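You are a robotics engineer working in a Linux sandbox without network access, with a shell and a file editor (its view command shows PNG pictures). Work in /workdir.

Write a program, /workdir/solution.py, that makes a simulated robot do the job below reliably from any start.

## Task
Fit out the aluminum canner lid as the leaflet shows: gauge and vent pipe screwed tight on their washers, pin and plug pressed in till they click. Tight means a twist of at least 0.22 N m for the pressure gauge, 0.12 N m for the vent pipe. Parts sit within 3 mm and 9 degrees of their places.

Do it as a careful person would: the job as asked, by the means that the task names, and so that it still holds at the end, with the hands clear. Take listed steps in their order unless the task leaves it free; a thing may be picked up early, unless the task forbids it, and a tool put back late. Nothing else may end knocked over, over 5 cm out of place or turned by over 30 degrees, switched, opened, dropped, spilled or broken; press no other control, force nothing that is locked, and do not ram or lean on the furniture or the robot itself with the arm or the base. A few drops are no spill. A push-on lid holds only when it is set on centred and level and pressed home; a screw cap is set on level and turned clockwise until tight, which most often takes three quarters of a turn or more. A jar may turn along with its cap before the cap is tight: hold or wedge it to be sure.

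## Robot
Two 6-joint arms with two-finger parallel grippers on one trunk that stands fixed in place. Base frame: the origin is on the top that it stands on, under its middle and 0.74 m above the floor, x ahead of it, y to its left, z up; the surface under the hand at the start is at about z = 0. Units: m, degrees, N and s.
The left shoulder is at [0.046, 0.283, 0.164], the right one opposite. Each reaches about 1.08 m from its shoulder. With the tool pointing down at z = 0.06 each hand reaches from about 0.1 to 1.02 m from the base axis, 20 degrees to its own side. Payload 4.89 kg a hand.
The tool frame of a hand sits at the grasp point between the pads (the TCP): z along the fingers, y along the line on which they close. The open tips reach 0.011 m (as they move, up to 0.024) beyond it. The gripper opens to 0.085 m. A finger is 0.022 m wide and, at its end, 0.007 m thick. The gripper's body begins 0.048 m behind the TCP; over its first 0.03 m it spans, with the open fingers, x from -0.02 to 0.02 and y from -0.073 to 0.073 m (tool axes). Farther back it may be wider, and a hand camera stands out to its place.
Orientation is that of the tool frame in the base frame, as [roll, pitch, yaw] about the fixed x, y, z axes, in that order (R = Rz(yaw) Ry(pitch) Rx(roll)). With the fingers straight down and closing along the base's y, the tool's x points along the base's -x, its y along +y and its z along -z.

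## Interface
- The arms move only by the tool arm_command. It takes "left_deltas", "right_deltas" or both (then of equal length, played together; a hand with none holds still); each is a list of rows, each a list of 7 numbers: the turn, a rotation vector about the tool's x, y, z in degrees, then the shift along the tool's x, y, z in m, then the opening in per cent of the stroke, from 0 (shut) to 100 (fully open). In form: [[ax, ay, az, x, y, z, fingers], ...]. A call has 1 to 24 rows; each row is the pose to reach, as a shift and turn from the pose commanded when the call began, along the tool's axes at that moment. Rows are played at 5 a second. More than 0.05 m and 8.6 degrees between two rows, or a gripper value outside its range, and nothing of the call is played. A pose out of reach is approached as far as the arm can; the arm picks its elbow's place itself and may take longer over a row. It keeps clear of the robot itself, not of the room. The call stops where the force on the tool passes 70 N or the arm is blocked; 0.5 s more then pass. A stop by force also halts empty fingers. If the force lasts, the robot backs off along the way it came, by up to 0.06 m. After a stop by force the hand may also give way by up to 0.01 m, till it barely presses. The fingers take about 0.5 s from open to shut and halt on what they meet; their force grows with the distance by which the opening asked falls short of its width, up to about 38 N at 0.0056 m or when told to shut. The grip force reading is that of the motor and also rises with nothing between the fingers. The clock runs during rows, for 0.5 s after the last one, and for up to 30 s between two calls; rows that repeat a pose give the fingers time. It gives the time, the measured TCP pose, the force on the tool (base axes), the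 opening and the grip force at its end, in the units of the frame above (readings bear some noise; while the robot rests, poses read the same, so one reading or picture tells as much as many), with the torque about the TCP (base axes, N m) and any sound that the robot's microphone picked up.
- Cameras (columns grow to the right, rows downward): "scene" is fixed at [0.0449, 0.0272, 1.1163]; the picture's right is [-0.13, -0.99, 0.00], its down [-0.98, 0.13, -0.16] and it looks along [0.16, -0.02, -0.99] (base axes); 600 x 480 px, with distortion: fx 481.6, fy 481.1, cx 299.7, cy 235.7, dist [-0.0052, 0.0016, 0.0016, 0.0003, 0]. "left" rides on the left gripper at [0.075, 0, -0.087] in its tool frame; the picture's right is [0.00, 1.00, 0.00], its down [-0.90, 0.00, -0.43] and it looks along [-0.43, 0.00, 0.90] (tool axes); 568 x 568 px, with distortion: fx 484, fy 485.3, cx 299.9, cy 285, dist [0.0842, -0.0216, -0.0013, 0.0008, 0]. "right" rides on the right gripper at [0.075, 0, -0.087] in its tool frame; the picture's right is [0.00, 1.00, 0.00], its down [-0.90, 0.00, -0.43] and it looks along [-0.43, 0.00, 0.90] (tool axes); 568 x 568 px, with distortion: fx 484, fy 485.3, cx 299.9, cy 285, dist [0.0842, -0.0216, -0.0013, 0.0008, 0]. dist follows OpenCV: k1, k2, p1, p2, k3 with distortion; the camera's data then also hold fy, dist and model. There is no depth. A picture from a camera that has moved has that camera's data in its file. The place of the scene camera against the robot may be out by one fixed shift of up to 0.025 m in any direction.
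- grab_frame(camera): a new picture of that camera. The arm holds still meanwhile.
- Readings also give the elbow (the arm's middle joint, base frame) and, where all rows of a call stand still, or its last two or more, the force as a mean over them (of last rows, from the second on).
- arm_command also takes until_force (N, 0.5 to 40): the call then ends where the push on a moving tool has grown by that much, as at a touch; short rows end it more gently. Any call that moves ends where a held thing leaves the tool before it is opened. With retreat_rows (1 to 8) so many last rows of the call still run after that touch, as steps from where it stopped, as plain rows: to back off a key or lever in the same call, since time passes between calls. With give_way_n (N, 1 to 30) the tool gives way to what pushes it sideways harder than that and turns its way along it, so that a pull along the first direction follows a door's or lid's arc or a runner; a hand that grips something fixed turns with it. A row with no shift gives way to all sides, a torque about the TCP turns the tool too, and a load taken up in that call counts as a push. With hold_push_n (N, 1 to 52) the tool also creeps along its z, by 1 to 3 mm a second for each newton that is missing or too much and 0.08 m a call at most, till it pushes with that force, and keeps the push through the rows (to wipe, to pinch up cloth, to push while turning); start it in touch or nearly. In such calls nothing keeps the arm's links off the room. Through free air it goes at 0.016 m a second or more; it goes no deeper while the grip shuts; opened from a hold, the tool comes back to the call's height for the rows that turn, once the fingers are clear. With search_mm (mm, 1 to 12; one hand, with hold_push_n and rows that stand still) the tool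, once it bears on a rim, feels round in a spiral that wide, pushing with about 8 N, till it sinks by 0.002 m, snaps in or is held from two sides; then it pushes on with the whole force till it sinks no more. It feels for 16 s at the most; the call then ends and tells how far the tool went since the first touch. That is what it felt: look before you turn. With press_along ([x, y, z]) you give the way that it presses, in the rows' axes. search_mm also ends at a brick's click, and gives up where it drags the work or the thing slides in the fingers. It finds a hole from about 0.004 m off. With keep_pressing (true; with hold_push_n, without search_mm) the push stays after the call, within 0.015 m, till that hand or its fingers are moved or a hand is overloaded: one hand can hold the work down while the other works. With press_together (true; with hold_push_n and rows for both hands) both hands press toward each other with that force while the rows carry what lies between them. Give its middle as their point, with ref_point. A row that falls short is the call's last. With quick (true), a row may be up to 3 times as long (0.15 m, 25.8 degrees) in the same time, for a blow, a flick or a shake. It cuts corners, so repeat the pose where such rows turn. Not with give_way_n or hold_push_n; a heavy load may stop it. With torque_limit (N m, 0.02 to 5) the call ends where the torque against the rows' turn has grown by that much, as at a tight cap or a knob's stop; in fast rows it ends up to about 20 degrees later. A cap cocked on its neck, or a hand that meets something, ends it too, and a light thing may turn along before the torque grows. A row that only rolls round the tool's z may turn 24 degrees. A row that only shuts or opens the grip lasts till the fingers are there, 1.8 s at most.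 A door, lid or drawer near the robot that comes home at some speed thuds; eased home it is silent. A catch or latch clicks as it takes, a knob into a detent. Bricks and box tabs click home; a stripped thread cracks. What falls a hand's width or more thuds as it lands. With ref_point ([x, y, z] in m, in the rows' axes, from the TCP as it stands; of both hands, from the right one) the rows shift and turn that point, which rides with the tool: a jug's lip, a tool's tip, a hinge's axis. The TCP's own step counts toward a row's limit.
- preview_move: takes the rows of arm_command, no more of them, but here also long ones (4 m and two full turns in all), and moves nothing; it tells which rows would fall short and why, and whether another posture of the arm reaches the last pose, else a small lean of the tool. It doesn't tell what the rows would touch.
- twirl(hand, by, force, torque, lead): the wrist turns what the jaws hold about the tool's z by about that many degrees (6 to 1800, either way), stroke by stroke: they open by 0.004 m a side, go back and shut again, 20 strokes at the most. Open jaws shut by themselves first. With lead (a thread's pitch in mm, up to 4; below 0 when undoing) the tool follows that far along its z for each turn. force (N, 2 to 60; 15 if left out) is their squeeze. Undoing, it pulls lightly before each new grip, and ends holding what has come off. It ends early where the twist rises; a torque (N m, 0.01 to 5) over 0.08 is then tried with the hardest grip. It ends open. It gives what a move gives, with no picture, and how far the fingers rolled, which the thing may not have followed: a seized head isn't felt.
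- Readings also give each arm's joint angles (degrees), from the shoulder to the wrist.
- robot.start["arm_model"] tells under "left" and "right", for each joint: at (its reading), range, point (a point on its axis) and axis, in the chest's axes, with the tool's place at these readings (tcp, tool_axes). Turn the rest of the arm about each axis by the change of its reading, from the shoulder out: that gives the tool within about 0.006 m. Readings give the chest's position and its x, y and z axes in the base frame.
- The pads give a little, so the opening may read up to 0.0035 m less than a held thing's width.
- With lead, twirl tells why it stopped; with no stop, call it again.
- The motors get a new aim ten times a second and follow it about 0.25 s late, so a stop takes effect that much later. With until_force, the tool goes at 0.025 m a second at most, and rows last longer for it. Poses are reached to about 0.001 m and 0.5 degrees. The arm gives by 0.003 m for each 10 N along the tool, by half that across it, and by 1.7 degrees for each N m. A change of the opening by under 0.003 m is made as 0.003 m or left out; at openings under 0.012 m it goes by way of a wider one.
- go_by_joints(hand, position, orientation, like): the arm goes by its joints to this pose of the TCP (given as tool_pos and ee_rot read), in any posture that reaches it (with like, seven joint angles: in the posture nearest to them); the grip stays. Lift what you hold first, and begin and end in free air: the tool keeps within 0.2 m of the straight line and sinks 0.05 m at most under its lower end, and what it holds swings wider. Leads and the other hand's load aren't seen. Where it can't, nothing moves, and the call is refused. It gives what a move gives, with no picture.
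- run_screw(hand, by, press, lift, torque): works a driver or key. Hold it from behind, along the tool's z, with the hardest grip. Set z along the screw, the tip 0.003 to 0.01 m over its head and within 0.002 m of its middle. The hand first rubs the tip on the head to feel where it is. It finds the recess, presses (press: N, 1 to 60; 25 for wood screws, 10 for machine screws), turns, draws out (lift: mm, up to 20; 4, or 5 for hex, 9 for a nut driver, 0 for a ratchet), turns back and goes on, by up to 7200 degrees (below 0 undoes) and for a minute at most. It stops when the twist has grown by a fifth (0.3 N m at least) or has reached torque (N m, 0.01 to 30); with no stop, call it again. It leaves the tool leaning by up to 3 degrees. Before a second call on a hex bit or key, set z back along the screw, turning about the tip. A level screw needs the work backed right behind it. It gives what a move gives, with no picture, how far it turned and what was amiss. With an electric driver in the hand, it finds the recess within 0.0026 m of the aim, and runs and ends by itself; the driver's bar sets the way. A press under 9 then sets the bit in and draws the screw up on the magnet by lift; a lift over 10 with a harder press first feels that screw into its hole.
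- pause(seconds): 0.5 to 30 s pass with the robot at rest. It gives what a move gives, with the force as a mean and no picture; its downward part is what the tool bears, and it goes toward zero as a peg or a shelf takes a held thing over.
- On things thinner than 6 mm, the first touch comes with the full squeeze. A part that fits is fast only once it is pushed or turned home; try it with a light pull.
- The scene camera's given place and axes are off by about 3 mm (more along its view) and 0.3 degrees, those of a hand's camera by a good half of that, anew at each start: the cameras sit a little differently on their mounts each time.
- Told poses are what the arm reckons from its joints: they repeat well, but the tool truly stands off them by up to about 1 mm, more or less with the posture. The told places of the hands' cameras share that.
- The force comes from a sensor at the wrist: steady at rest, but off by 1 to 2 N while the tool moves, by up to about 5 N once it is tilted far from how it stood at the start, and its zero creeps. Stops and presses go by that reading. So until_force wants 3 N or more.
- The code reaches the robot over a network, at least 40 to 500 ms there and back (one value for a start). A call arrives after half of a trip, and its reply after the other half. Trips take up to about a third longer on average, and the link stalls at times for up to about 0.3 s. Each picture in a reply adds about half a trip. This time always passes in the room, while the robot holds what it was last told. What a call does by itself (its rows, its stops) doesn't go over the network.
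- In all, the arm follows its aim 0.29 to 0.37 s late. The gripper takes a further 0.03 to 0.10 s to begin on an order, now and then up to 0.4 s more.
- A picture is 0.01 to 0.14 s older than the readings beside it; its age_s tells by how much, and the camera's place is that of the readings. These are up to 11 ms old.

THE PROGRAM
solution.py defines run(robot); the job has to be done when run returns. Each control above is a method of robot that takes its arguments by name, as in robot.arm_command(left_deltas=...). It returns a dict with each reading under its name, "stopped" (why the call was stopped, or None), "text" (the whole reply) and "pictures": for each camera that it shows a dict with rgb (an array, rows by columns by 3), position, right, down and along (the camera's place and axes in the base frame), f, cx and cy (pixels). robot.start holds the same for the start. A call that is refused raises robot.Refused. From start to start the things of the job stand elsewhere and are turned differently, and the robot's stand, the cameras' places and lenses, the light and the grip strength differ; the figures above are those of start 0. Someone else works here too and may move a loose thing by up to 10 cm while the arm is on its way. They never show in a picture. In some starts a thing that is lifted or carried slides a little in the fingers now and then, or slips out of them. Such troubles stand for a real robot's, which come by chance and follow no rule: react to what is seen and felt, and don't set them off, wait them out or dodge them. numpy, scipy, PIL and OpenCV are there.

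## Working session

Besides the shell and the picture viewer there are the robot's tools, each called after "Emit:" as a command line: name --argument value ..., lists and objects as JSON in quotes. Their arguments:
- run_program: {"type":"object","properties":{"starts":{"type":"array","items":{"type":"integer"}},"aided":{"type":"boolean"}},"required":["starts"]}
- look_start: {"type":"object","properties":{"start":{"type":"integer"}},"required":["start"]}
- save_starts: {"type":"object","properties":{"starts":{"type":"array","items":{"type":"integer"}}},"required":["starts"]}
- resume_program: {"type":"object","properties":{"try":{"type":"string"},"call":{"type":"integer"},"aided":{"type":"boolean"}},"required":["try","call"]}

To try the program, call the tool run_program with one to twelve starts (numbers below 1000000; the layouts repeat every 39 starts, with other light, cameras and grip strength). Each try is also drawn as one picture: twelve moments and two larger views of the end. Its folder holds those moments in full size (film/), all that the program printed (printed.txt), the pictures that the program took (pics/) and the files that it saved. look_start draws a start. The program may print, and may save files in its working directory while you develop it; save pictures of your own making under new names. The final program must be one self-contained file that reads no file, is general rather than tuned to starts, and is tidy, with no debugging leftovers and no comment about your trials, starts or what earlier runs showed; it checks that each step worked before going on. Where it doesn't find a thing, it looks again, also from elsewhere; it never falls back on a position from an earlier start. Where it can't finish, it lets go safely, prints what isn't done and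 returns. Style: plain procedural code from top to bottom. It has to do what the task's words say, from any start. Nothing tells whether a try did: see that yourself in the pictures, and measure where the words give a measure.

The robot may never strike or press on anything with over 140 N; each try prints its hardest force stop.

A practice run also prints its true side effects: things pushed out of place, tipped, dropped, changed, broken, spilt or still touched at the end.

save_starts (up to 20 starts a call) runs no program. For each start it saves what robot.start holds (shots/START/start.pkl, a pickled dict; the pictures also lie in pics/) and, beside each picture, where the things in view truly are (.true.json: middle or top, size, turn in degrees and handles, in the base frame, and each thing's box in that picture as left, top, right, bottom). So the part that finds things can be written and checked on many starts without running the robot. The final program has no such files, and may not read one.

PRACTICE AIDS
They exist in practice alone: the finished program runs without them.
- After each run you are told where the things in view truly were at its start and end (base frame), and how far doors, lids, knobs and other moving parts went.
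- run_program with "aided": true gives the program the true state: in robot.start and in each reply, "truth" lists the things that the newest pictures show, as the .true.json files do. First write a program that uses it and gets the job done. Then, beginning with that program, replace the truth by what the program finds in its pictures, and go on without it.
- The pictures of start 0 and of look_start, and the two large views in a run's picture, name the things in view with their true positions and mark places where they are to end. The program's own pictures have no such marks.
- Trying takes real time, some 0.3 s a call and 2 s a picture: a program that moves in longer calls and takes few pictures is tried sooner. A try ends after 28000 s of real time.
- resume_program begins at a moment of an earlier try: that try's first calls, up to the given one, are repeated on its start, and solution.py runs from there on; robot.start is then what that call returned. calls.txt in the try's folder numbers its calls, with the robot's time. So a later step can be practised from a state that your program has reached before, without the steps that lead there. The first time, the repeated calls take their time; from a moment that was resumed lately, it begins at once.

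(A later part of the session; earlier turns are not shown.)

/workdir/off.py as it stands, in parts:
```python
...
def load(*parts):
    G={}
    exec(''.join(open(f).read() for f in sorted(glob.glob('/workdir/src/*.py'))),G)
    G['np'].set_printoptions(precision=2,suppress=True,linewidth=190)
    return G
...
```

```bash
cd /workdir && cat src/i_look.py
```

```text
# ---------------------------------------------------------------- looking round

# Survey views for the left hand (mirrored for the right one): the point looked at, heading and lean.
SURVEYS = ([((0.47, 0.40), 0, -10), ((0.45, 0.02), 0, -10), ((0.17, 0.14), -90, -15), ((0.12, -0.28), -90, 10)],
           [((0.36, 0.52), 60, -15), ((0.62, 0.30), -40, 0), ((0.30, -0.12), -60, -25), ((0.03, -0.2), -120, 10),
            ((0.22, -0.48), -90, 25)])


def viewing_pose(point, distance, yaw, lean):
    """The tool pose that has a point in the middle of the hand camera's picture."""
    axes = tool_axes(yaw, lean)
    return point - axes @ (CAMERA_PLACE + distance * CAMERA_AXES[:, 2]), axes


def survey_views(plan):
    views = []
    for hand in sorted(HANDS, key=lambda hand: np.abs(joints_of(hand) - PARKED).max() < 5):
        cell["opening"][hand] = STROKE
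        for (x, y), yaw, lean in plan:
            side = mirror(hand)[1]
            try:
                travel(hand, viewing_pose(np.array([x, y * side, 0]), 0.46, yaw * side, lean))
                views.append(snap(hand))
            except Setback as trouble:
                print("Skipped a view:", trouble)
    return views


def look_at(point, earlier=(), distance=0.2, hands=HANDS, without=()):
    """A close view of a point, from well aside of the earlier ones."""
    poses = [viewing_pose(point, distance, yaw, lean) for lean in (0, -12, 12, -25, 25, 38) for yaw in range(0, 360, 15)]
    eyes = np.array([place(pose, CAMERA_PLACE) for pose in poses])
    solids, best = known_solids(), (np.inf, None, None)
    costs = np.array([angle_between(pose[1][:, 2], -UP) / 25 for pose in poses])
    blinds = known_solids(without) + robot_solids()
    costs += [4 * (not in_line_of_sight(eye, point + 0.1 * (eye - point), blinds)[0]) for eye in eyes]
    for view in earlier:
        costs += [max(0, 46 - angle_between(eye - point, camera_of(view)[0] - point)) / 8 for eye in eyes]
    for hand in hands:
        joints = inverse(hand, *map(np.array, zip(*poses)))
        free = clearance(hand, joints, STROKE, solids, load_balls(hand)) > 0.008
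        total = np.where(free, costs + np.abs(joints - joints_of(hand)).max(axis=1) / 150, np.inf)
        best = min(best, (total.min(), hand, poses[total.argmin()]), key=lambda entry: entry[0])
    if best[1] is None:
        raise Setback("there is no way to look there")
    if load_balls(best[1]) is None:
        cell["opening"][best[1]] = STROKE
    travel(best[1], best[2])
    return snap(best[1])


def set_lid(pose):
    """Notes where the lid is, and with it the parts on it."""
    cell["lid"] = pose
    for name, seat in cell["fitted"].items():
        cell["things"][name] = compose(pose, seat)


def taken(kind, pose, name):
    """Whether a sighting is of something else that is known."""
    others = [solid for other, where in cell["things"].items() if other != name and other in PARTS and other != cell["held"]
              for solid in solids_of(kind_of(other), where)]
    return any(distance_to(solid, middle(kind, pose)) < 0.003 for solid in others)


def note_parts(views, names, **where):
    """Gives each of these parts the likeliest sighting that no other thing accounts for."""
    found = [(score - 0.15 * bool(unseen_on(support(pose[0]))), kind, pose) for kind in sorted({kind_of(name) for name in names})
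             for score, pose in sightings(views, kind, **where)]
    for name in names:
        cell["things"].pop(name, None)
    for score, kind, pose in sorted(found, key=lambda entry: -entry[0]):
        wanted = [name for name in names if kind_of(name) == kind and name not in cell["things"]]
        doubted = any(other == kind and norm(point - middle(kind, pose)) < 0.02 for other, point in cell["false"])
        if wanted and score > 0.45 and not doubted and not taken(kind, pose, wanted[0]):
            cell["things"][wanted[0]] = pose


def note_furniture(views):
    """Finds the leaflet and the lid."""
    score, pose = see_leaflet(views)
    if score * len(views) > 0.6:
        cell["things"]["leaflet"] = pose
    lids = [see_lid(view, np.array([0.35, 0]), 0.33) for view in views]
    pose, marks = max(lids, key=lambda entry: len(entry[1]), default=(None, {}))
    if pose:
        set_lid(pose)


def note_blocks(views):
    """Finds the blocks and the holes in them, as points on each block with their diameters."""
    found = []
    for score, pose in sightings(views, "block"):
        if score > 0.45 and all(norm(pose[0] - other[0]) > 0.055 for other in found):
            found.append(pose)
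    for name in [name for name in cell["things"] if kind_of(name) in ("block", "bar")]:
        del cell["things"][name]
    cell["holes"] = []
    for name, pose in zip(("block 1", "block 2"), found):
        cell["things"][name] = pose
        spots = [(place(invert(pose), point), size) for view in views if shown_in(view, pose[0] + BLOCK_TOP * UP)[0]
                 for point, size in dark_spots(view, pose[0] + BLOCK_TOP * UP, 0.1) if size > 0.008]
        spots = [(point, size) for point, size in spots if abs(point[0]) < 0.075 and abs(point[1]) < 0.02]
        while spots:
            same = [spot for spot in spots if norm(spot[0] - spots[0][0]) < 0.008]
            spots = [spot for spot in spots if norm(spot[0] - same[0][0]) >= 0.008]
            cell["holes"].append((name, np.mean([spot[0] for spot in same], axis=0), np.median([spot[1] for spot in same])))


def note_bars():
    """A washer that lies above a block has a bar under it, across the block."""
    for number, washer in (("1", "blue washer"), ("2", "red washer")):
        pose = cell["things"].get(washer)
        for name, block in list(cell["things"].items()):
            if pose and kind_of(name) == "block" and washer not in cell["fitted"]:
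                along, across, _ = place(invert(block), pose[0])
                if abs(along) < 0.085 and abs(across) < 0.03:
                    cell["things"]["bar " + number] = place(block, [along, 0, BLOCK_TOP]), block[1]


def take_stock(views):
    """Finds everything that is not yet on the lid."""
    note_blocks(views)
    note_parts(views, [name for name in PARTS if name not in cell["fitted"]], on_lid=True)
    note_bars()


def inspect(name, point):
    """Looks at a point from two sides; the likeness and pose of the part there."""
    kind, spot = kind_of(name), support(point)
    ignore, views = unseen_on(spot), [look_at(point, without=[name])]
    rough = scan(views[0], kind, spot, 0.025, ignore)
    if max([score for score, _ in rough], default=0) < 0.3:
        return 0.0, None
    views.append(look_at(point, views, without=[name]))
    missing = [other for other in PARTS if other not in cell["things"]]
    if missing:
        note_parts(views, missing, centre=point, half=0.1)
    score, pose = max((refine(views, kind, pose, level_motions(kind, pose), ignore=ignore) for _, pose in rough), key=lambda entry: entry[0])
    axes = pose[1].T if kind == "gauge" else np.array([np.cross(UP, pose[1][:, 2]), UP])
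    tipping = np.vstack([np.eye(6)[:3], np.c_[0 * axes, axes * 0.1 / span_of(kind)]])
    loose_score, loose = refine(views, kind, pose, tipping, 2e-4, ignore)
    print('  inspect', name, round(score,2), round(loose_score,2), middle(name,pose), (middle(name,loose)-middle(name,pose))*1e3, round(angle_between(pose[1][:,2],UP)), round(angle_between(pose[1][:,2],loose[1][:,2]),1))
    if "washer" in kind:
        bars = [bar for other, bar in cell["things"].items() if kind_of(other) == "bar" and norm(bar[0] - pose[0]) < 0.025]
        return score, (pose[0], (bars + [pose])[0][1])
    return (loose_score, loose) if loose_score > score + 0.05 else (score, pose)


def locate(name):
    """Finds a loose part exactly: where it was last seen, or else after looking all round again."""
    for attempt in range(5):
        if name in cell["things"]:
            point = middle(name)
            score, pose = inspect(name, point)
            if score > LIKELY:
                cell["things"][name] = pose
                return
            cell["false"] += [(kind_of(name), point)] * (attempt > 0)
        views = survey_views(SURVEYS[0] + SURVEYS[1] * (attempt > 0))
        note_furniture(views)
        take_stock(views)
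    raise Setback(f"the {name} is not to be found")
```

```bash
cd /workdir && cat src/j_hands.py x0.py x1.py devkit.py; cat lg.py pic.py last.sh
```

```text
# ---------------------------------------------------------------- planning grasps

# Where the pads meet a part: the ends of that line and the width there in mm, and the turns about its axis that will do.
ANY_SPIN, ALONG_BAR = range(0, 360, 15), (70, 90, 110, 250, 270, 290)
GRIPS = {"pin": ((0, 0, 0), (0, 0, 11), 17, ANY_SPIN), "plug": ((0, 0, 0), (0, 0, 8), 22, ANY_SPIN),
         "vent": ((0, 0, 18), (0, 0, 35), 6.5, ANY_SPIN), "gauge": ((0, -10, 43), (0, 10, 43), 54, (0, 180)),
         "regulator": ((0, 0, 10), (0, 0, 27), 19.5, ANY_SPIN), "ring": ((0, 0, 1), (0, 0, 9), 40, ANY_SPIN),
         "red washer": ((0, 0, 0), (0, 0, 3), 26, ALONG_BAR), "blue washer": ((0, 0, 0), (0, 0, 3), 20, ALONG_BAR)}
SCREWING_GRIPS = {"vent": ((0, 0, 0), (0, 0, 11), 17.3, range(30, 360, 60)), "gauge": ((0, 0, 46), (0, 0, 66), 23, (90, 270))}
# The lowest level on a part, in mm, that the fingers may come to if they are to set it in its place.
LOWEST = {"pin": 0.5, "plug": 0.5, "vent": 13, "regulator": 6}
PAD_HALF_WIDTH = 0.011
HOVER = 0.06
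YAWS = range(0, 360, 15)


def backed(pose, distance):
    """A tool pose drawn back along the fingers."""
    return shifted(pose, -distance * pose[1][:, 2])


def floor_under(pose, height):
    """A level in the base frame, as an upward direction and a height in a part's own axes."""
    return pose[1][2], height - pose[0][2]


def hold_on(grip_line, axes, floors):
    """How good the best grip with these tool axes is, and its tool pose on the part; the tips stay above the floors."""
    first, last, width = (np.array(value) * MM for value in grip_line[:3])
    line = (np.linspace(first, last, 7) - (first + last) / 2) @ axes
    across, depth = (grid.ravel() for grid in np.meshgrid(np.arange(-10, 10.1, 0.5) * MM, np.arange(-4, 16, 0.25) * MM))
    cover = np.minimum(PAD_HALF_WIDTH - np.abs(line[:, :1] - across), depth - line[:, 2:])
    worth = np.clip(cover / (0.1 * width + 0.002) + 0.3, 0, 1.3).mean(axis=0) - np.abs(across) - 0.5 * depth
    tips = (first + last) / 2 + np.outer(across, axes[:, 0]) + np.outer(depth, axes[:, 2])
    for up, lowest in floors:
        worth[tips @ up - PAD_HALF_WIDTH * abs(axes[:, 0] @ up) - (width / 2 + 0.007) * abs(axes[:, 1] @ up) < lowest] = -1
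    best = worth.argmax()
    return worth[best], (tips[best] - tip_reach(width) * axes[:, 2], axes)


def ease_of(hand, tools, opening, spot, without=()):
    """For tool poses over a spot: how freely the hand gets there and away, or -inf where it does not."""
    solids = [(shifted(pose, -0.006 * UP), half) if distance_to((pose, half), spot - MM * UP) < 0 else (pose, half)
              for pose, half in known_solids(without)]
    positions, axes = map(np.array, zip(*tools))
    joints = inverse(hand, positions, axes)
    gaps = clearance(hand, joints, opening, solids)
    for back, up in ((0.012, 0), (0.03, 0), (HOVER, 0), (0, 0.02), (0, HOVER)):
        free = gaps > MM
        if free.any():
            way = inverse(hand, positions[free] - back * axes[free, :, 2] + up * UP, axes[free])
            gaps[free] = np.minimum(gaps[free], clearance(hand, way, opening, solids))
    strain = np.sum(((joints[:, [2, 4, 5]] - [100, 90, 0]) / [110, 120, 400]) ** 2, axis=1)
    return np.where(gaps > MM, 150 * np.minimum(gaps, 0.008) - strain, -np.inf)


def grasps(name, pose, goal):
    """The ways to take a part so that it can be set down like the goal pose, the best first.

    Without a goal, it is the grip for screwing, straight from above.
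    """
    kind = kind_of(name)
    grip_line = GRIPS[kind] if goal else SCREWING_GRIPS[kind]
    width, gap = grip_line[2] * MM, -0.01 * MM if "washer" in kind else 1.5 * MM
    spot, holds = support(middle(name, pose)), []
    floors = [(UP, LOWEST.get(kind, -99) * MM if goal else gap)]
    if goal and goal[0][2] < LID_TOP - MM:
        floors.append(floor_under(goal, support(middle(name, goal))[2] + gap))
    for pitch in range(-170, 181, 10) if goal else [0]:
        canonical = tool_axes(90, pitch)
        if goal and (goal[1] @ canonical)[2, 2] > -0.15:
            continue
        for spin in grip_line[3]:
            about = np.zeros(3), turn("z", spin)
            turned = compose(pose, about)
            axes = turned[1] @ canonical
            if abs(axes[2, 1]) < (0.2 if kind == "gauge" else 0.135) and axes[2, 2] < -0.15:
                worth, hold = hold_on(grip_line, canonical, floors + [floor_under(turned, spot[2] + gap)])
                if worth > 0.3:
                    leans = np.array([angle_between(axes[:, 2], -UP), angle_between((goal or pose)[1] @ canonical[:, 2], -UP)])
                    worth = 1.5 * worth - np.sum(leans / 50 + (leans / 150) ** 2)
                    holds.append((worth, compose(about, hold), hold if goal else compose(about, hold)))
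    found = []
    cell["things"][name], known = pose, cell["things"].get(name)
    for hand, room in itertools.product(HANDS, (0.006, 0.003) if holds else ()):
        opening = max(width + 2 * room, 0.013)
        ease = ease_of(hand, [compose(pose, hold[1]) for hold in holds], opening, spot)
        found += [{"worth": worth + free + 20 * room, "hand": hand, "hold": now, "later": later, "opening": opening, "width": width}
                  for (worth, now, later), free in zip(holds, ease) if free > -np.inf]
    cell["things"][name] = known
    return sorted(found, key=lambda grasp: -grasp["worth"])


def best_setting(name, hand, hold, width, goals):
    """Of the goal poses for a part, the one that a hand with this hold reaches most freely, and how freely."""
    tools = [shifted(compose(goal, hold), 0.004 * UP) for goal in goals]
    ease = ease_of(hand, tools, width + 0.01, support(goals[0][0]), [name])
    return ease.max(), goals[ease.argmax()]


def plan_transfer(name, pose, goals):
    """A grasp and a goal that go together, or None."""
    best, settings = (-np.inf, None), {}
    for grasp in grasps(name, pose, goals[0]):
        key = grasp["hand"], grasp["later"][1].tobytes()
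        if key not in settings and len(settings) < 12:
            settings[key] = best_setting(name, grasp["hand"], grasp["later"], grasp["width"], goals)
            best = max(best, (grasp["worth"] + settings[key][0], (grasp, settings[key][1])), key=lambda entry: entry[0])
    return best[1]


def free_spots(name, count=3):
    """Open places on the table, well within reach."""
    grid = np.array([(x, y, 0.0) for x in np.arange(0.25, 0.62, 0.025) for y in np.arange(-0.5, 0.51, 0.025)])
    solids = known_solids([name]) + robot_solids()
    room = np.min([distance_to(solid, grid + 0.012 * UP) for solid in solids], axis=0)
    aside = np.linalg.norm(grid - middle(name), axis=1)
    worth, spots = np.minimum(room, 0.11) - 0.04 * aside - 0.15 * np.abs(grid[:, 0] - 0.42), []
    for _ in range(count):
        spots.append(grid[worth.argmax()])
        worth[np.linalg.norm(grid - spots[-1], axis=1) < 0.12] = -1
    return spots


def socket_goals(name):
    """Poses in which a threaded part stands in a free hole of a block."""
    holes = [place(cell["things"][block], point) for block, point, size in cell["holes"] if 0.0104 < size < 0.0125]
    others = [solid for other in PARTS if other != name and other in cell["things"]
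              for solid in solids_of(kind_of(other), cell["things"][other])]
    holes = [hole for hole in holes if all(distance_to(solid, hole + 0.005 * UP) > 0.015 for solid in others)]
    if not holes:
        raise Setback(f"there is no hole to stand the {name} in")
    return [(hole, turn("z", yaw)) for hole in holes for yaw in YAWS]


def plan_staging(name, goals):
    """A grasp and a pose on the open table from which the part can be brought to one of the goals."""
    kind, pose = kind_of(name), cell["things"][name]
    tilts = [sign * tilt for tilt in RESTS[kind] for sign in (1, -1) if 45 < tilt < 135 or sign > 0 and kind not in SCREWING_GRIPS]
    for spot, tilt, yaw in itertools.product(free_spots(name), tilts, range(0, 360, 45)):
        staged = resting(kind, spot, yaw, tilt)
        plan = plan_transfer(name, pose, [staged])
        if plan and plan_transfer(name, staged, goals):
            return plan
    raise Setback(f"the {name} cannot be reached")


# ---------------------------------------------------------------- taking and putting down

def pick(name, grasp):
    """Takes a part, after a last look at it from just above."""
    hand, hold, width = grasp["hand"], grasp["hold"], grasp["width"]
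    kind, pose = kind_of(name), cell["things"][name]
    cell["opening"][hand] = grasp["opening"]
    travel(hand, backed(compose(pose, hold), HOVER))
    score, seen = refine([snap(hand)], kind, pose, level_motions(kind, pose), ignore=unseen_on(support(pose[0])))
    print('  pick', name, hand, round(score,2), (middle(name, seen) - middle(name))*1e3, 'lean', round(angle_between(compose(pose, hold)[1][:,2],-UP)), 'open', round(grasp['opening'],3), 'worth', round(grasp['worth'],2))
    if score < 0.4 or norm(middle(name, seen) - middle(name)) > 0.005:
        raise Setback(f"the {name} is no longer where it was")
    cell["things"][name], tool = seen, compose(seen, hold)
    settle(hand, backed(tool, 0.03))
    if "washer" in kind:
        glide(hand, backed(tool, 0.004))
        glide(hand, backed(tool, -0.004), 0.001, until_force=3)
        rep(hand,f'  felt {(pose_of(hand)[0]-tool[0])*1e3}')
    elif glide(hand, tool, until_force=6)["stopped"]:
        raise Setback(f"the fingers met something beside the {name}")
    reached = grip(hand, width - (0.0015 if "washer" in kind else 0.009))
    for _ in range(3 if kind == "vent" and width > 0.01 else 0):
        if reached < width + 0.6 * MM:
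            break
        grip(hand, grasp["opening"])
        tool = compose(tool, (np.zeros(3), turn("z", 20)))
        glide(hand, tool)
        reached = grip(hand, width - 0.009); print('   regrip', reached)
    rep(hand, '  gripped')
    if not width - 0.004 < reached < width + 0.003:
        raise Setback(f"the fingers missed the {name}")
    cell.update({"held": name, "holder": hand, "in hand": invert(grasp["later"]), "grip width": reached})
    if glide(hand, shifted(tool, HOVER * UP), 0.01)["stopped"]:
        raise Setback(f"the {name} did not come up")


def check_hold(view):
    """Measures how the part sits in the fingers now, as it may have slid."""
    name, hand = cell["held"], cell["holder"]
    kind, tool = kind_of(name), view["tool"]
    pose = compose(tool, cell["in hand"])
    motions = np.array([np.r_[tool[1][:, 0], 0, 0, 0], np.r_[tool[1][:, 2], 0, 0, 0], np.r_[0, 0, 0, tool[1][:, 1] * 2]])
    ignore = () if kind in ("ring", "gauge") else ("steel",)
    score, seen = refine([view], kind, pose, motions, 1e-3, ignore)
    moved = compose(invert(tool), seen)
    print('  hold', name, round(score,2), (middle(name,moved)-middle(name,cell["in hand"]))*1e3, Rotation.from_matrix(moved[1]@cell["in hand"][1].T).as_rotvec(degrees=True), round(width_of(hand)*1e3,1))
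    dbg(view,kind,seen); trh()


def let_go(hand):
    """Opens the fingers and draws the hand back."""
    name, tool = cell["held"], pose_of(hand)
    if name:
        cell["things"][name] = compose(tool, cell["in hand"])
    grip(hand, width_of(hand) + 0.011)
    cell["held"] = None
    glide(hand, backed(cell["aim"][hand], HOVER), 0.01)


def peek(tool, target):
    """A picture from near a tool pose that shows the target past the fingers and what they hold."""
    hand, load = cell["holder"], solids_of(kind_of(cell["held"]), cell["in hand"])
    ring = target + 0.009 * np.array([direction(angle) for angle in range(0, 360, 60)])
    back, aside = np.cross(tool[1][:, 1], UP), tool[1][:, 1]
    shifts = [up * UP + along * back + across * aside for up in (0.03, 0.05, 0.08)
              for along in (0, -0.02, 0.02, -0.04, 0.04, -0.07, 0.07) for across in (0, -0.04, 0.04, -0.07, 0.07)]
    for shift in sorted(shifts, key=norm):
        trial = {**cell["last view"], "hand": hand, "tool": shifted(tool, shift), "width": width_of(hand)}
        blinds = [(compose(trial["tool"], pose), half) for pose, half in load]
        if (np.abs(project(trial, ring) - 284).max() < 250 and shown_in(trial, ring).all()
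                and in_line_of_sight(camera_of(trial)[0], ring, blinds).all()
                and clearance(hand, inverse(hand, *trial["tool"]), width_of(hand), known_solids(), load_balls(hand))[0] > 0.004):
            print('  peek', shift*1e3)
            travel(hand, trial["tool"])
            return snap(hand)
    raise Setback("there is no way to see where the part goes")


def set_down(goal):
    """Puts the held part on the table, or into a block's hole."""
    name, hand = cell["held"], cell["holder"]
    view = peek(compose(goal, invert(cell["in hand"])), support(goal[0]))
    check_hold(view)
    if support(goal[0])[2] > 0:
        spots = [point for point, size in dark_spots(view, goal[0], 0.025) if size > 0.007 and norm(point - goal[0]) < 0.008]
        print('  hole', [(p-goal[0])*1e3 for p in spots])
        if not spots:
            raise Setback("the block's hole is not where it was")
        goal = spots[0], goal[1]
    tool = compose(goal, invert(cell["in hand"]))
    travel(hand, shifted(tool, 0.03 * UP))
    settle(hand, shifted(tool, 0.016 * UP))
    glide(hand, shifted(tool, -0.003 * UP), 0.002, until_force=4)
    rep(hand, '  set'); print('   short', (pose_of(hand)[0]-tool[0])*1e3)
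    let_go(hand)
    cell["things"][name] = goal


def fetch(name, seats):
    """Ends with a part held so that it can be seated; on the way it may be turned and put down again."""
    for _ in range(5):
        locate(name)
        pose = cell["things"][name]
        if name in SCREWING_GRIPS:
            straight = grasps(name, pose, None) if pose[1][2, 2] > 0.98 else []
            if straight:
                return pick(name, straight[0])
        goals = socket_goals(name) if name in SCREWING_GRIPS else seats
        direct = plan_transfer(name, pose, goals)
        grasp, goal = direct or plan_staging(name, goals)
        pick(name, grasp)
        if direct and goals is seats:
            return
        set_down(goal)
    raise Setback(f"the {name} will not stand upright")
def TR(n): return cell['robot'].truth[n]
def rep(h,tag=''):
    n=cell['now']; print(tag,'| #',cell['robot'].n,'t',n['time'],'pos',np.array(n[h+'_tool_pos'])*1e3,'F',n[h+'_ft_force'],'T',n[h+'_ft_torque'],'w',round(n[h+'_grip_width']*1e3,1),(n['stopped'] or '')[:70],{k:v for k,v in n.items() if k not in('stopped','text','time','truth','pictures','chest position','chest axes') and not k.startswith(('left_','right_','stopped')) and 'joints allow' not in k})
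def tr(*names):
    for t in cell['robot'].last_truth:
        if t['name'] in names: print('   TRUE',t['name'],t['centre'],'yaw',t['yaw'],'tilt',t['tilt'],t['foot_top_z'])
def site(n,z): return place(cell['lid'],[LID_HOLES[n][0]*MM,LID_HOLES[n][1]*MM,z])
def dbg(view,kind,pose,size=240):
    c=place(pose,middle_of(kind)); half=max(0.03,1.6*span_of(kind)); pitch=half/(size//2)
    im=overhead(view,view['rgb'],c,half,pitch)[...,::-1].clip(0,255).astype(np.uint8).copy()
    for (m,a,b),col in zip(regions(window(view,kind,c,half,pitch),kind,pose,len(im)),[(0,255,0),(255,0,255)]):
        im[(a>0)&(cv2.erode(a,np.ones((3,3)))==0)&((np.indices(a.shape).sum(0)//3)%2==0)]=col
    cv2.imwrite(f"d{cell['robot'].n:03d}_{kind.split()[0]}.png",im)
def checkpoint(tag):
    h=cell.get('holder') or 'right'; play(h,[cell['aim'][h]])
    _pk.dump({k:v for k,v in cell.items() if k not in('robot','now','last view')},open(f"state_{cell['robot'].n+cell.get('n0',0)}.pkl",'wb')); print('CHECKPOINT',tag,cell['robot'].n+cell.get('n0',0))
def setup(robot):
    robot=_Rec(robot); cell.update(robot=robot,now=robot.start)
    np.set_printoptions(precision=3)
    if 'STATE' in globals():
        import base64; cell.update(_pk.loads(base64.b64decode(STATE))); cell['n0']=N0; snap('left'); return robot
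    cell.update(opening={h:STROKE for h in HANDS},held=None,holder=None,things={},fitted={},false=[],lid=None,aim={h:pose_of(h) for h in HANDS},mount={h:(CAMERA_PLACE,CAMERA_AXES) for h in HANDS})
    read_arms(robot.start)
    for h in HANDS:
        p,R=pose_of(h); glide(h,(np.r_[p[0]-0.03,p[1],max(p[2]+0.03,0.36)],R),0.04)
    views=survey_views(SURVEYS[0])
    cell['tint']={h:table_tint([v for v in views if v['hand']==h]) for h in HANDS}
    note_furniture(views)
    for h in HANDS[::-1]: calibrate(h)
    take_stock(views)
    print({k:np.round(middle(k),3).tolist() for k in cell['things']}); print([(b,np.round(p*1e3,1).tolist(),round(d*1e3,1)) for b,p,d in cell['holes']])
    checkpoint('surveyed')
    return robot
NM={'pin':'lock pin','plug':'safety plug','vent':'vent pipe','gauge':'pressure gauge','regulator':'weight regulator','ring 1':'weight ring','ring 2':'weight ring','red washer':'red washer','blue washer':'blue washer'}
def over_site(n,kind_site,z,up=0.02):
    hand=cell['holder']; hold=invert(cell['in hand'])
    goals=[(site(kind_site,z),turn('z',y)) for y in range(0,360,15)]
    e,goal=best_setting(n,hand,hold,width_of(hand),goals); print('ease',e)
    tool=compose(goal,hold)
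    travel(hand,shifted(tool,0.06*UP)); v=snap(hand); check_hold(v)
    print('holes',[((p-site(kind_site,0.0295))*1e3,round(d*1e3,1)) for p,d in dark_spots(v,site(kind_site,0.0295),0.02)])
    settle(hand,shifted(tool,up*UP))
    return hand,tool

def trh():
    n=cell['held']; pose=compose(pose_of(cell['holder']),cell['in hand'])
    c=[t for t in cell['robot'].last_truth if t['name']==NM[n]]
    if c:
        t=min(c,key=lambda t:norm(np.array(t['centre'])-middle(n,pose)))
        print('   true-in-hand minus belief (base)',(np.array(t['centre'])-middle(n,pose))*1e3,'tilt',t['tilt'],'yaw',t['yaw'])
def seats_at(kind_site,z): return [(site(kind_site,z),turn('z',y)) for y in YAWS]
def do_washer(n,s):
    fetch(n,seats_at(s,0.030))
    hand,tool=over_site(n,s,0.030,0.008)
    glide(hand,shifted(tool,-0.003*UP),0.001,until_force=3); rep(hand,f'down {(pose_of(hand)[0]-tool[0])*1e3}'); trh()
    let_go(hand); tr(NM[n]); print(site(s,0.03)); snap(hand)
    cell['fitted'][n]=(np.r_[np.array(LID_HOLES[s][:2])*MM,0.03],np.eye(3)); set_lid(cell['lid'])
def tw(hand,**k):
    r=call('twirl',hand=hand,**k); cell['aim'][hand]=pose_of(hand); cell['opening'][hand]=width_of(hand); rep(hand,str(k)); print('   ',r['text'].split('\n')[0][:400])
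def rolled(p,a): return compose(p,(np.zeros(3),turn('z',a)))
def tz(h): return cell['now'][h+'_ft_torque'][2]
def yawof(n):
    t=[t for t in cell['robot'].last_truth if t['name']==n]
    return (t[0]['yaw'],t[0]['foot_top_z'][0]) if t else None
def run(robot):
    robot=setup(robot)
    do_washer('blue washer','vent')
    fetch('vent',None)
    hand,tool=over_site('vent','vent',0.033,0.016)
    glide(hand,shifted(tool,-0.003*UP),0.001,until_force=4); rep(hand,f'down {(pose_of(hand)[0]-tool[0])*1e3}'); tr('vent pipe','aluminum lid')
    tw(hand,by=1200,lead=1.0,force=20,torque=0.2); tr('vent pipe','aluminum lid')
    let_go(hand)
    cell['fitted']['vent']=(np.r_[np.array(LID_HOLES['vent'][:2])*MM,0.033],np.eye(3)); set_lid(cell['lid'])
    fetch('regulator',seats_at('vent',0.05))
    hand,tool=over_site('regulator','vent',0.05,0.026); tr('vent pipe','weight regulator')
    glide(hand,shifted(tool,-0.01*UP),0.002,until_force=4); rep(hand,f'down {(pose_of(hand)[0]-tool[0])*1e3}'); tr('weight regulator')
    z=pose_of(hand)[0][2]-tool[0][2]+0.05
    let_go(hand); tr('weight regulator','vent pipe'); snap(hand)
    cell['fitted']['regulator']=(np.r_[np.array(LID_HOLES['vent'][:2])*MM,z],np.eye(3)); set_lid(cell['lid'])
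    for i,n in enumerate(('ring 1','ring 2')):
        zz=z+0.004+0.01*i
        fetch(n,seats_at('vent',zz))
        hand,tool=over_site(n,'vent',zz,0.05)
        glide(hand,shifted(tool,-0.005*UP),0.002,until_force=4); rep(hand,f'down {(pose_of(hand)[0]-tool[0])*1e3}'); tr('weight regulator','weight ring')
        let_go(hand); tr('weight regulator','weight ring'); snap(hand)
        cell['fitted'][n]=(np.r_[np.array(LID_HOLES['vent'][:2])*MM,zz],np.eye(3)); set_lid(cell['lid'])

import pickle as _pk, time as _tm
class _Rec:
    def __init__(s,r): s._r=r; s.start=r.start; s.Refused=r.Refused; s._f=open('log.pkl','wb'); _pk.dump(('start',{},r.start),s._f); s.n=0; s.truth={}; s._t(r.start)
    def _t(s,r):
        s.last_truth=r.get('truth') or []
        for t in s.last_truth: s.truth[t['name']]=t
    def __getattr__(s,n):
        f=getattr(s._r,n)
        def g(**k):
            r=f(**k); _pk.dump((n,k,r),s._f); s._f.flush(); s._t(r); s.n+=1
            return r
        return g
np.set_printoptions(precision=4,suppress=True,linewidth=170)
import sys,logs,numpy as np
np.set_printoptions(precision=1,suppress=True,linewidth=200)
d,a,b=sys.argv[1],int(sys.argv[2]),int(sys.argv[3]); names=sys.argv[4:]
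L=logs.load(d)
for i,(n,k,r) in list(enumerate(L))[a:b]:
    t=[(np.array(x['centre'])*1e3,x['yaw'],x['tilt']) for x in r.get('truth') or [] if any(q in x['name'] for q in names)]
    if n=='grab_frame': print(i,'pic',k['camera']); continue
    h=k.get('hand') or ('left' if 'left_deltas' in k else 'right')
    print(i,n[:5],h[0],len(k.get(h+'_deltas',[])),r['time'],np.array(r[h+'_tool_pos'])*1e3,r[h+'_ee_rot'],'w',round(r[h+'_grip_width']*1e3,1),r[h+'_gripper_force'],'F',r[h+'_ft_force'],r[h+'_ft_torque'],r.get('heard') or '',(r['stopped'] or '')[:70],' '.join(f'{c} {y:.0f} {tl}' for c,y,tl in t))
import sys,logs,cv2,numpy as np
d=sys.argv[1]; L=logs.load(d); ims=[]
for i in sys.argv[3:]:
    n,k,r=L[int(i)]; im=r['pictures'][k['camera']]['rgb'][...,::-1].copy(); cv2.putText(im,i,(5,20),0,0.7,(0,255,255),2); ims.append(cv2.resize(im,None,fx=float(sys.argv[2]),fy=float(sys.argv[2]),interpolation=cv2.INTER_AREA))
cv2.imwrite('v/a.png',np.hstack(ims))
#!/bin/bash
cd /workdir; d=$(ls -d runs/* | tail -1); echo $d; cat $d/printed.txt | cut -c1-${1:-220}
```

View /workdir/start0/pics/000_scene.png

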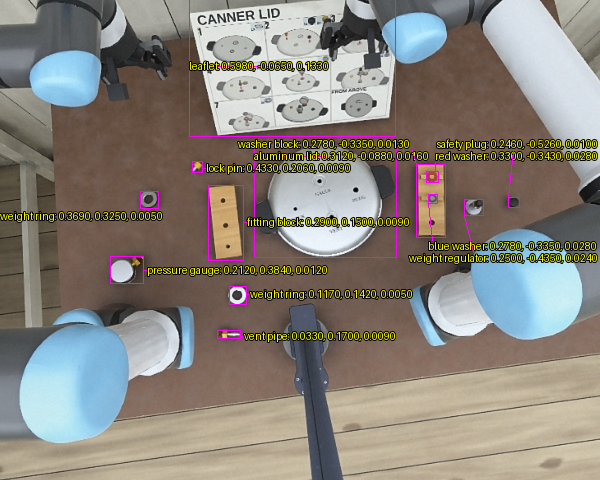

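```bash
cd /workdir && ls runs | tail -8; ls runs/027_start1 runs/027_start1/film | head -60; ls v; ./last.sh 250; cat tab.txt | head -50
```

```text
020_start1
021_start1
022_start1
023_start1
024_start1
025_start1
026_start1
027_start1
runs/027_start1:
calls.txt
d014_blue.png
d032_vent.png
d056_vent.png
film
film.png
log.pkl
pics
printed.txt
solution.py

runs/027_start1/film:
00_150s.png
01_160s.png
02_184s.png
03_195s.png
04_206s.png
05_220s.png
06_253s.png
07_268s.png
08_282s.png
09_347s.png
10_388s.png
11_388s.png
a.png
b.png
c.png
o0.txt
o1.txt
sc0.png
sc1.png
sc2.png
sc3.png
runs/027_start1
  inspect blue washer 0.77 0.83 [ 0.301 -0.337  0.028] [ 0.109 -0.153 -1.336] 0 0.0
  pick blue washer left 0.84 [0.416 0.385 0.   ] lean 0 open 0.032 worth 1.91
  felt [-0.043 -0.056 -1.465] | # 10 t 175.3 pos [ 301.5 -336.3   48.7] F [-0.4, 0.4, 0.7] T [-0.06, -0.03, 0.02] w 32.4 stopped in row 8 (left hand): the force on the tool changed by as much {}
  gripped | # 11 t 176.7 pos [ 301.4 -336.6   49.6] F [-0.4, -0.4, 2.0] T [0.01, 0.02, -0.01] w 19.2  {}
ease 0.6468841863063085
  hold blue washer 0.78 [-2.132 -0.     3.284] [ 0.    -2.364  0.   ] 19.2
   true-in-hand minus belief (base) [ 0.172 -1.228 -0.135] tilt 0 yaw 26.0
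holes [(array([0.154, 0.237, 0.   ]), np.float64(10.5))]
down [-0.781 -0.09   1.535] | # 16 t 188.5 pos [352.8  18.4  55.7] F [-0.3, 0.3, 0.4] T [-0.05, -0.03, 0.0] w 19.2 stopped in row 10 (left hand): the force on the tool changed by as muc {}
   true-in-hand minus belief (base) [ 0.2   -0.456 -0.035] tilt 0 yaw 26.0
   TRUE blue washer [0.353, 0.018, 0.032] yaw 27.0 tilt 0 [0.03, 0.033]
[0.354 0.018 0.03 ]
  inspect vent 0.8 0.83 [0.51  0.206 0.009] [ 0.044  0.088 -1.142] 90 0.8
  pick vent left 0.79 [-0.287 -0.738  0.   ] lean 10 open 0.019 worth 0.67
  gripped | # 28 t 211.6 pos [500.6 190.7  29.5] F [-0.6, 0.0, 0.3] T [-0.04, -0.08, 0.0] w 6.7  {}
  peek [49.497 85.732 30.   ]
  hold vent 0.15 [-0.55  0.    0.76] [0.    3.027 0.   ] 6.7
   true-in-hand minus belief (base) [-0.922 -0.097 -0.749] tilt 0 yaw -81.0
  hole [array([ 0.301, -0.119,  0.   ])]
  set | # 35 t 228.2 pos [348.4 205.9  60.2] F [3.0, 0.1, 2.4] T [0.14, -0.23, 0.0] w 6.7 stopped in row 4 (left hand): the force on the tool changed by as much {}
   short [-0.461  0.602 12.217]
  inspect vent 0.73 0.75 [0.33  0.201 0.032] [-0.068 -0.108 -0.935] 0 0.0
  pick vent right 0.73 [-0.526 -0.604  0.   ] lean 0 open 0.029 worth 2.27
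   regrip 0.0173
  gripped | # 53 t 277.1 pos [329.8 200.7  44.1] F [-0.9, 0.8, 0.5] T [-0.12, -0.14, 0.02] w 17.3  {}
ease 1.1788599050550506
  hold vent 0.44 [-2.595  0.     3.926] [ 0.    -4.131 -0.   ] 17.3
   true-in-hand minus belief (base) [ 0.6    0.7   -0.092] tilt 0 yaw -75.0
holes [(array([-0.39 ,  0.098,  0.   ]), np.float64(11.7))]
down [0.219 0.51  7.092] | # 58 t 287.1 pos [353.8  19.   66.1] F [-0.6, 0.6, -0.5] T [-0.14, -0.09, 0.01] w 17.3 stopped in row 12 (right hand): the force on the tool changed by as mu {}
   TRUE aluminum lid [0.347, -0.029, 0.016] yaw 171.0 tilt 0 [0.0, 0.032]
   TRUE vent pipe [0.354, 0.019, 0.054] yaw -75.0 tilt 0 [0.029, 0.078]
{'by': 1200, 'lead': 1.0, 'force': 20, 'torque': 0.2} | # 59 t 346.8 pos [353.3  18.4  63.6] F [-1.7, 1.3, 0.6] T [-0.18, -0.24, -0.01] w 25.9  {'fingers rolled': 1050.0, 'strokes': 7}
    time: 346.8
   TRUE aluminum lid [0.347, -0.029, 0.016] yaw 172.0 tilt 0 [0.0, 0.032]
   TRUE vent pipe [0.354, 0.018, 0.047] yaw -46.0 tilt 0 [0.022, 0.071]
  inspect regulator 0.76 0.76 [ 0.212 -0.232  0.024] [ 0.033  0.031 -0.202] 0 0.0
  pick regulator left 0.0 [ 2.518 -2.518  0.   ] lean 0 open 0.032 worth 2.35
Traceback (most recent call last):
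  File "solution.py", line 1404, in run
    fetch('regulator',seats_at('vent',0.05))
    ~~~~~^^^^^^^^^^^^^^^^^^^^^^^^^^^^^^^^^^^
  File "solution.py", line 1311, in fetch
    pick(name, grasp)
    ~~~~^^^^^^^^^^^^^
  File "solution.py", line 1212, in pick
    raise Setback(f"the {name} is no longer where it was")
<run_path>.Setback: the regulator is no longer where it was
== 0 cam [0.0449 0.0272 1.1163] 481.6 (480, 600, 3) L [0.5068, 0.2396, 0.3228] R [0.5344, -0.1695, 0.2701] chest [0.0001, -0.0002, 0.164] 484.0 (568, 568, 3)
    aluminum lid [0.312, -0.088, 0.016] [0.334, 0.27, 0.032] -80.0 0
    blue washer [0.278, -0.335, 0.028] [0.02, 0.019, 0.003] -99.0 0
    fitting block [0.29, 0.15, 0.009] [0.06, 0.17, 0.018] -90.0 0
    leaflet [0.598, -0.065, 0.133] [0.42, 0.193, 0.265] -91.0 0
    lock pin [0.433, 0.206, 0.009] [0.017, 0.017, 0.025] 133.0 90
    pressure gauge [0.212, 0.384, 0.012] [0.055, 0.023, 0.081] -151.0 90
    red washer [0.33, -0.343, 0.028] [0.026, 0.025, 0.003] -99.0 0
    safety plug [0.246, -0.526, 0.01] [0.022, 0.022, 0.02] 140.0 0
    vent pipe [0.033, 0.17, 0.009] [0.02, 0.017, 0.049] -10.0 90
    washer block [0.278, -0.335, 0.013] [0.06, 0.17, 0.026] -99.0 0
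    weight regulator [0.25, -0.435, 0.024] [0.038, 0.038, 0.047] -168.0 0
    weight ring [0.117, 0.142, 0.005] [0.04, 0.04, 0.01] -11.0 0
    weight ring [0.369, 0.325, 0.005] [0.04, 0.04, 0.01] -53.0 0
== 1 cam [ 0.0464 -1.1244  0.9592] 646.3 (480, 600, 3) L [0.5918, 0.3788, 0.3255] R [0.5363, -0.1641, 0.357] chest [-0.0, -0.0001, 0.1639] 484.0 (568, 568, 3)
    aluminum lid [0.347, -0.029, 0.016] [0.334, 0.27, 0.032] 171.0 0
    blue washer [0.301, -0.337, 0.028] [0.02, 0.019, 0.003] -61.0 0
    fitting block [0.34, 0.2, 0.009] [0.06, 0.17, 0.018] -90.0 0
    leaflet [0.68, -0.051, 0.133] [0.42, 0.193, 0.265] -85.0 0
    lock pin [0.463, 0.196, 0.009] [0.017, 0.017, 0.025] -65.0 90
    pressure gauge [0.284, 0.3, 0.012] [0.055, 0.023, 0.081] -19.0 90
    red washer [0.347, -0.312, 0.028] [0.026, 0.025, 0.003] -61.0 0
    safety plug [0.328, -0.471, 0.01] [0.022, 0.022, 0.02] -159.0 0
    vent pipe [0.51, 0.206, 0.009] [0.02, 0.017, 0.049] -30.0 90
    weight regulator [0.212, -0.232, 0.024] [0.038, 0.038, 0.047] 7.0 0
    weight ring [0.176, 0.26, 0.005] [0.04, 0.04, 0.01] -41.0 0
    weight ring [0.538, 0.336, 0.005] [0.04, 0.04, 0.01] -38.0 0
== 2 cam [0.0469 0.6712 0.9088] 523.4 (480, 600, 3) L [0.4296, 0.5238, 0.2732] R [0.474, 0.023, 0.2604] chest [-0.0001, -0.0001, 0.164] 484.0 (568, 568, 3)
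    aluminum lid [0.284, 0.02, 0.016] [0.334, 0.27, 0.032] -91.0 0
    blue washer [0.312, -0.294, 0.028] [0.02, 0.019, 0.003] -86.0 0
    leaflet [0.583, -0.021, 0.133] [0.42, 0.193, 0.265] -93.0 0
    lock pin [0.174, 0.394, 0.009] [0.017, 0.017, 0.025] -103.0 90
    red washer [0.364, -0.291, 0.028] [0.026, 0.025, 0.003] -86.0 0
    safety plug [0.174, -0.185, 0.01] [0.022, 0.022, 0.02] 45.0 0
    washer block [0.312, -0.294, 0.013] [0.06, 0.17, 0.026] -86.0 0
    weight regulator [0.427, -0.19, 0.024] [0.038, 0.038, 0.047] 97.0 0
    weight ring [0.235, 0.339, 0.005] [0.04, 0.04, 0.01] 26.0 0
    weight ring [0.308, 0.333, 0.005] [0.04, 0.04, 0.01] 167.0 0
== 3 cam [ 0.0595 -0.7525  0.4651] 632.0 (480, 600, 3) L [0.5417, 0.5596, 0.3359] R [0.4733, 0.032, 0.2553] chest [-0.0001, 0.0, 0.1639] 484.0 (568, 568, 3)
    aluminum lid [0.246, 0.035, 0.016] [0.334, 0.27, 0.032] 173.0 0
    blue washer [0.21, -0.233, 0.028] [0.02, 0.019, 0.003] -80.0 0
    fitting block [0.29, 0.25, 0.009] [0.06, 0.17, 0.018] -90.0 0
    leaflet [0.611, 0.078, 0.133] [0.42, 0.193, 0.265] -84.0 0
    lock pin [0.243, 0.311, 0.009] [0.017, 0.017, 0.025] -136.0 90
    pressure gauge [0.354, 0.306, 0.012] [0.055, 0.023, 0.081] 108.0 90
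    red washer [0.261, -0.223, 0.028] [0.026, 0.025, 0.003] -80.0 0
    safety plug [0.379, -0.264, 0.01] [0.022, 0.022, 0.02] 103.0 0
    vent pipe [0.435, 0.414, 0.009] [0.02, 0.017, 0.049] 114.0 90
    washer block [0.21, -0.233, 0.013] [0.06, 0.17, 0.026] -80.0 0
    weight regulator [0.419, -0.162, 0.024] [0.038, 0.038, 0.047] -17.0 0
```

```bash
cd /workdir && ls shots/3 shots/3/pics; python3 - <<'E'
import json,cv2,numpy as np,glob
ims=[]
for s in range(39):
    best=None
    for cam in ('scene','left','right'):
        f=glob.glob(f'shots/{s}/pics/*{cam}.png')
        if not f: continue
        t=json.load(open(f[0].replace('.png','.true.json')))
        t=t if isinstance(t,list) else t.get('things',t)
        for x in t:
            if x['name']=='leaflet':
                b=[v for k,v in x.items() if 'box' in k][0]
                a=(b[2]-b[0])*(b[3]-b[1])
                if best is None or a>best[0]: best=(a,f[0],b,cam)
    print(s,best)
E
```

```text
shots/3:
pics
start.pkl

shots/3/pics:
000_left.json
000_left.png
000_left.true.json
000_right.json
000_right.png
000_right.true.json
000_scene.json
000_scene.png
000_scene.true.json
0 (270772, 'shots/0/pics/000_right.png', [52, 106, 608, 593], 'right')
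1 (191632, 'shots/1/pics/000_right.png', [144, 180, 608, 593], 'right')Traceback (most recent call last):
  File "<stdin>", line 12, in <module>
IndexError: list index out of range
```

```bash
cd /workdir && python3 - <<'E'
import json,cv2,numpy as np,glob
res=[]
for s in range(39):
    best=None
    for cam in ('left','right'):
        f=glob.glob(f'shots/{s}/pics/*{cam}.png')
        t=json.load(open(f[0].replace('.png','.true.json')))
        t=t if isinstance(t,list) else t.get('things',t)
        for x in t:
            if x['name']=='leaflet':
                bs=[v for k,v in x.items() if 'box' in k and v]
                if not bs: continue
                b=np.clip(bs[0],0,568)
                a=(b[2]-b[0])*(b[3]-b[1])
                if best is None or a>best[0]: best=(a,f[0],b,cam)
    if best: res.append(best)
res.sort(key=lambda r:-r[0])
print([r[1] for r in res[:6]])
ims=[cv2.imread(r[1]) for r in res[:6]]
cv2.imwrite('v/a.png',np.vstack([np.hstack(ims[:3]),np.hstack(ims[3:6])]))
E
```

```text
['shots/20/pics/000_right.png', 'shots/37/pics/000_right.png', 'shots/13/pics/000_right.png', 'shots/34/pics/000_right.png', 'shots/36/pics/000_right.png', 'shots/14/pics/000_right.png']
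```

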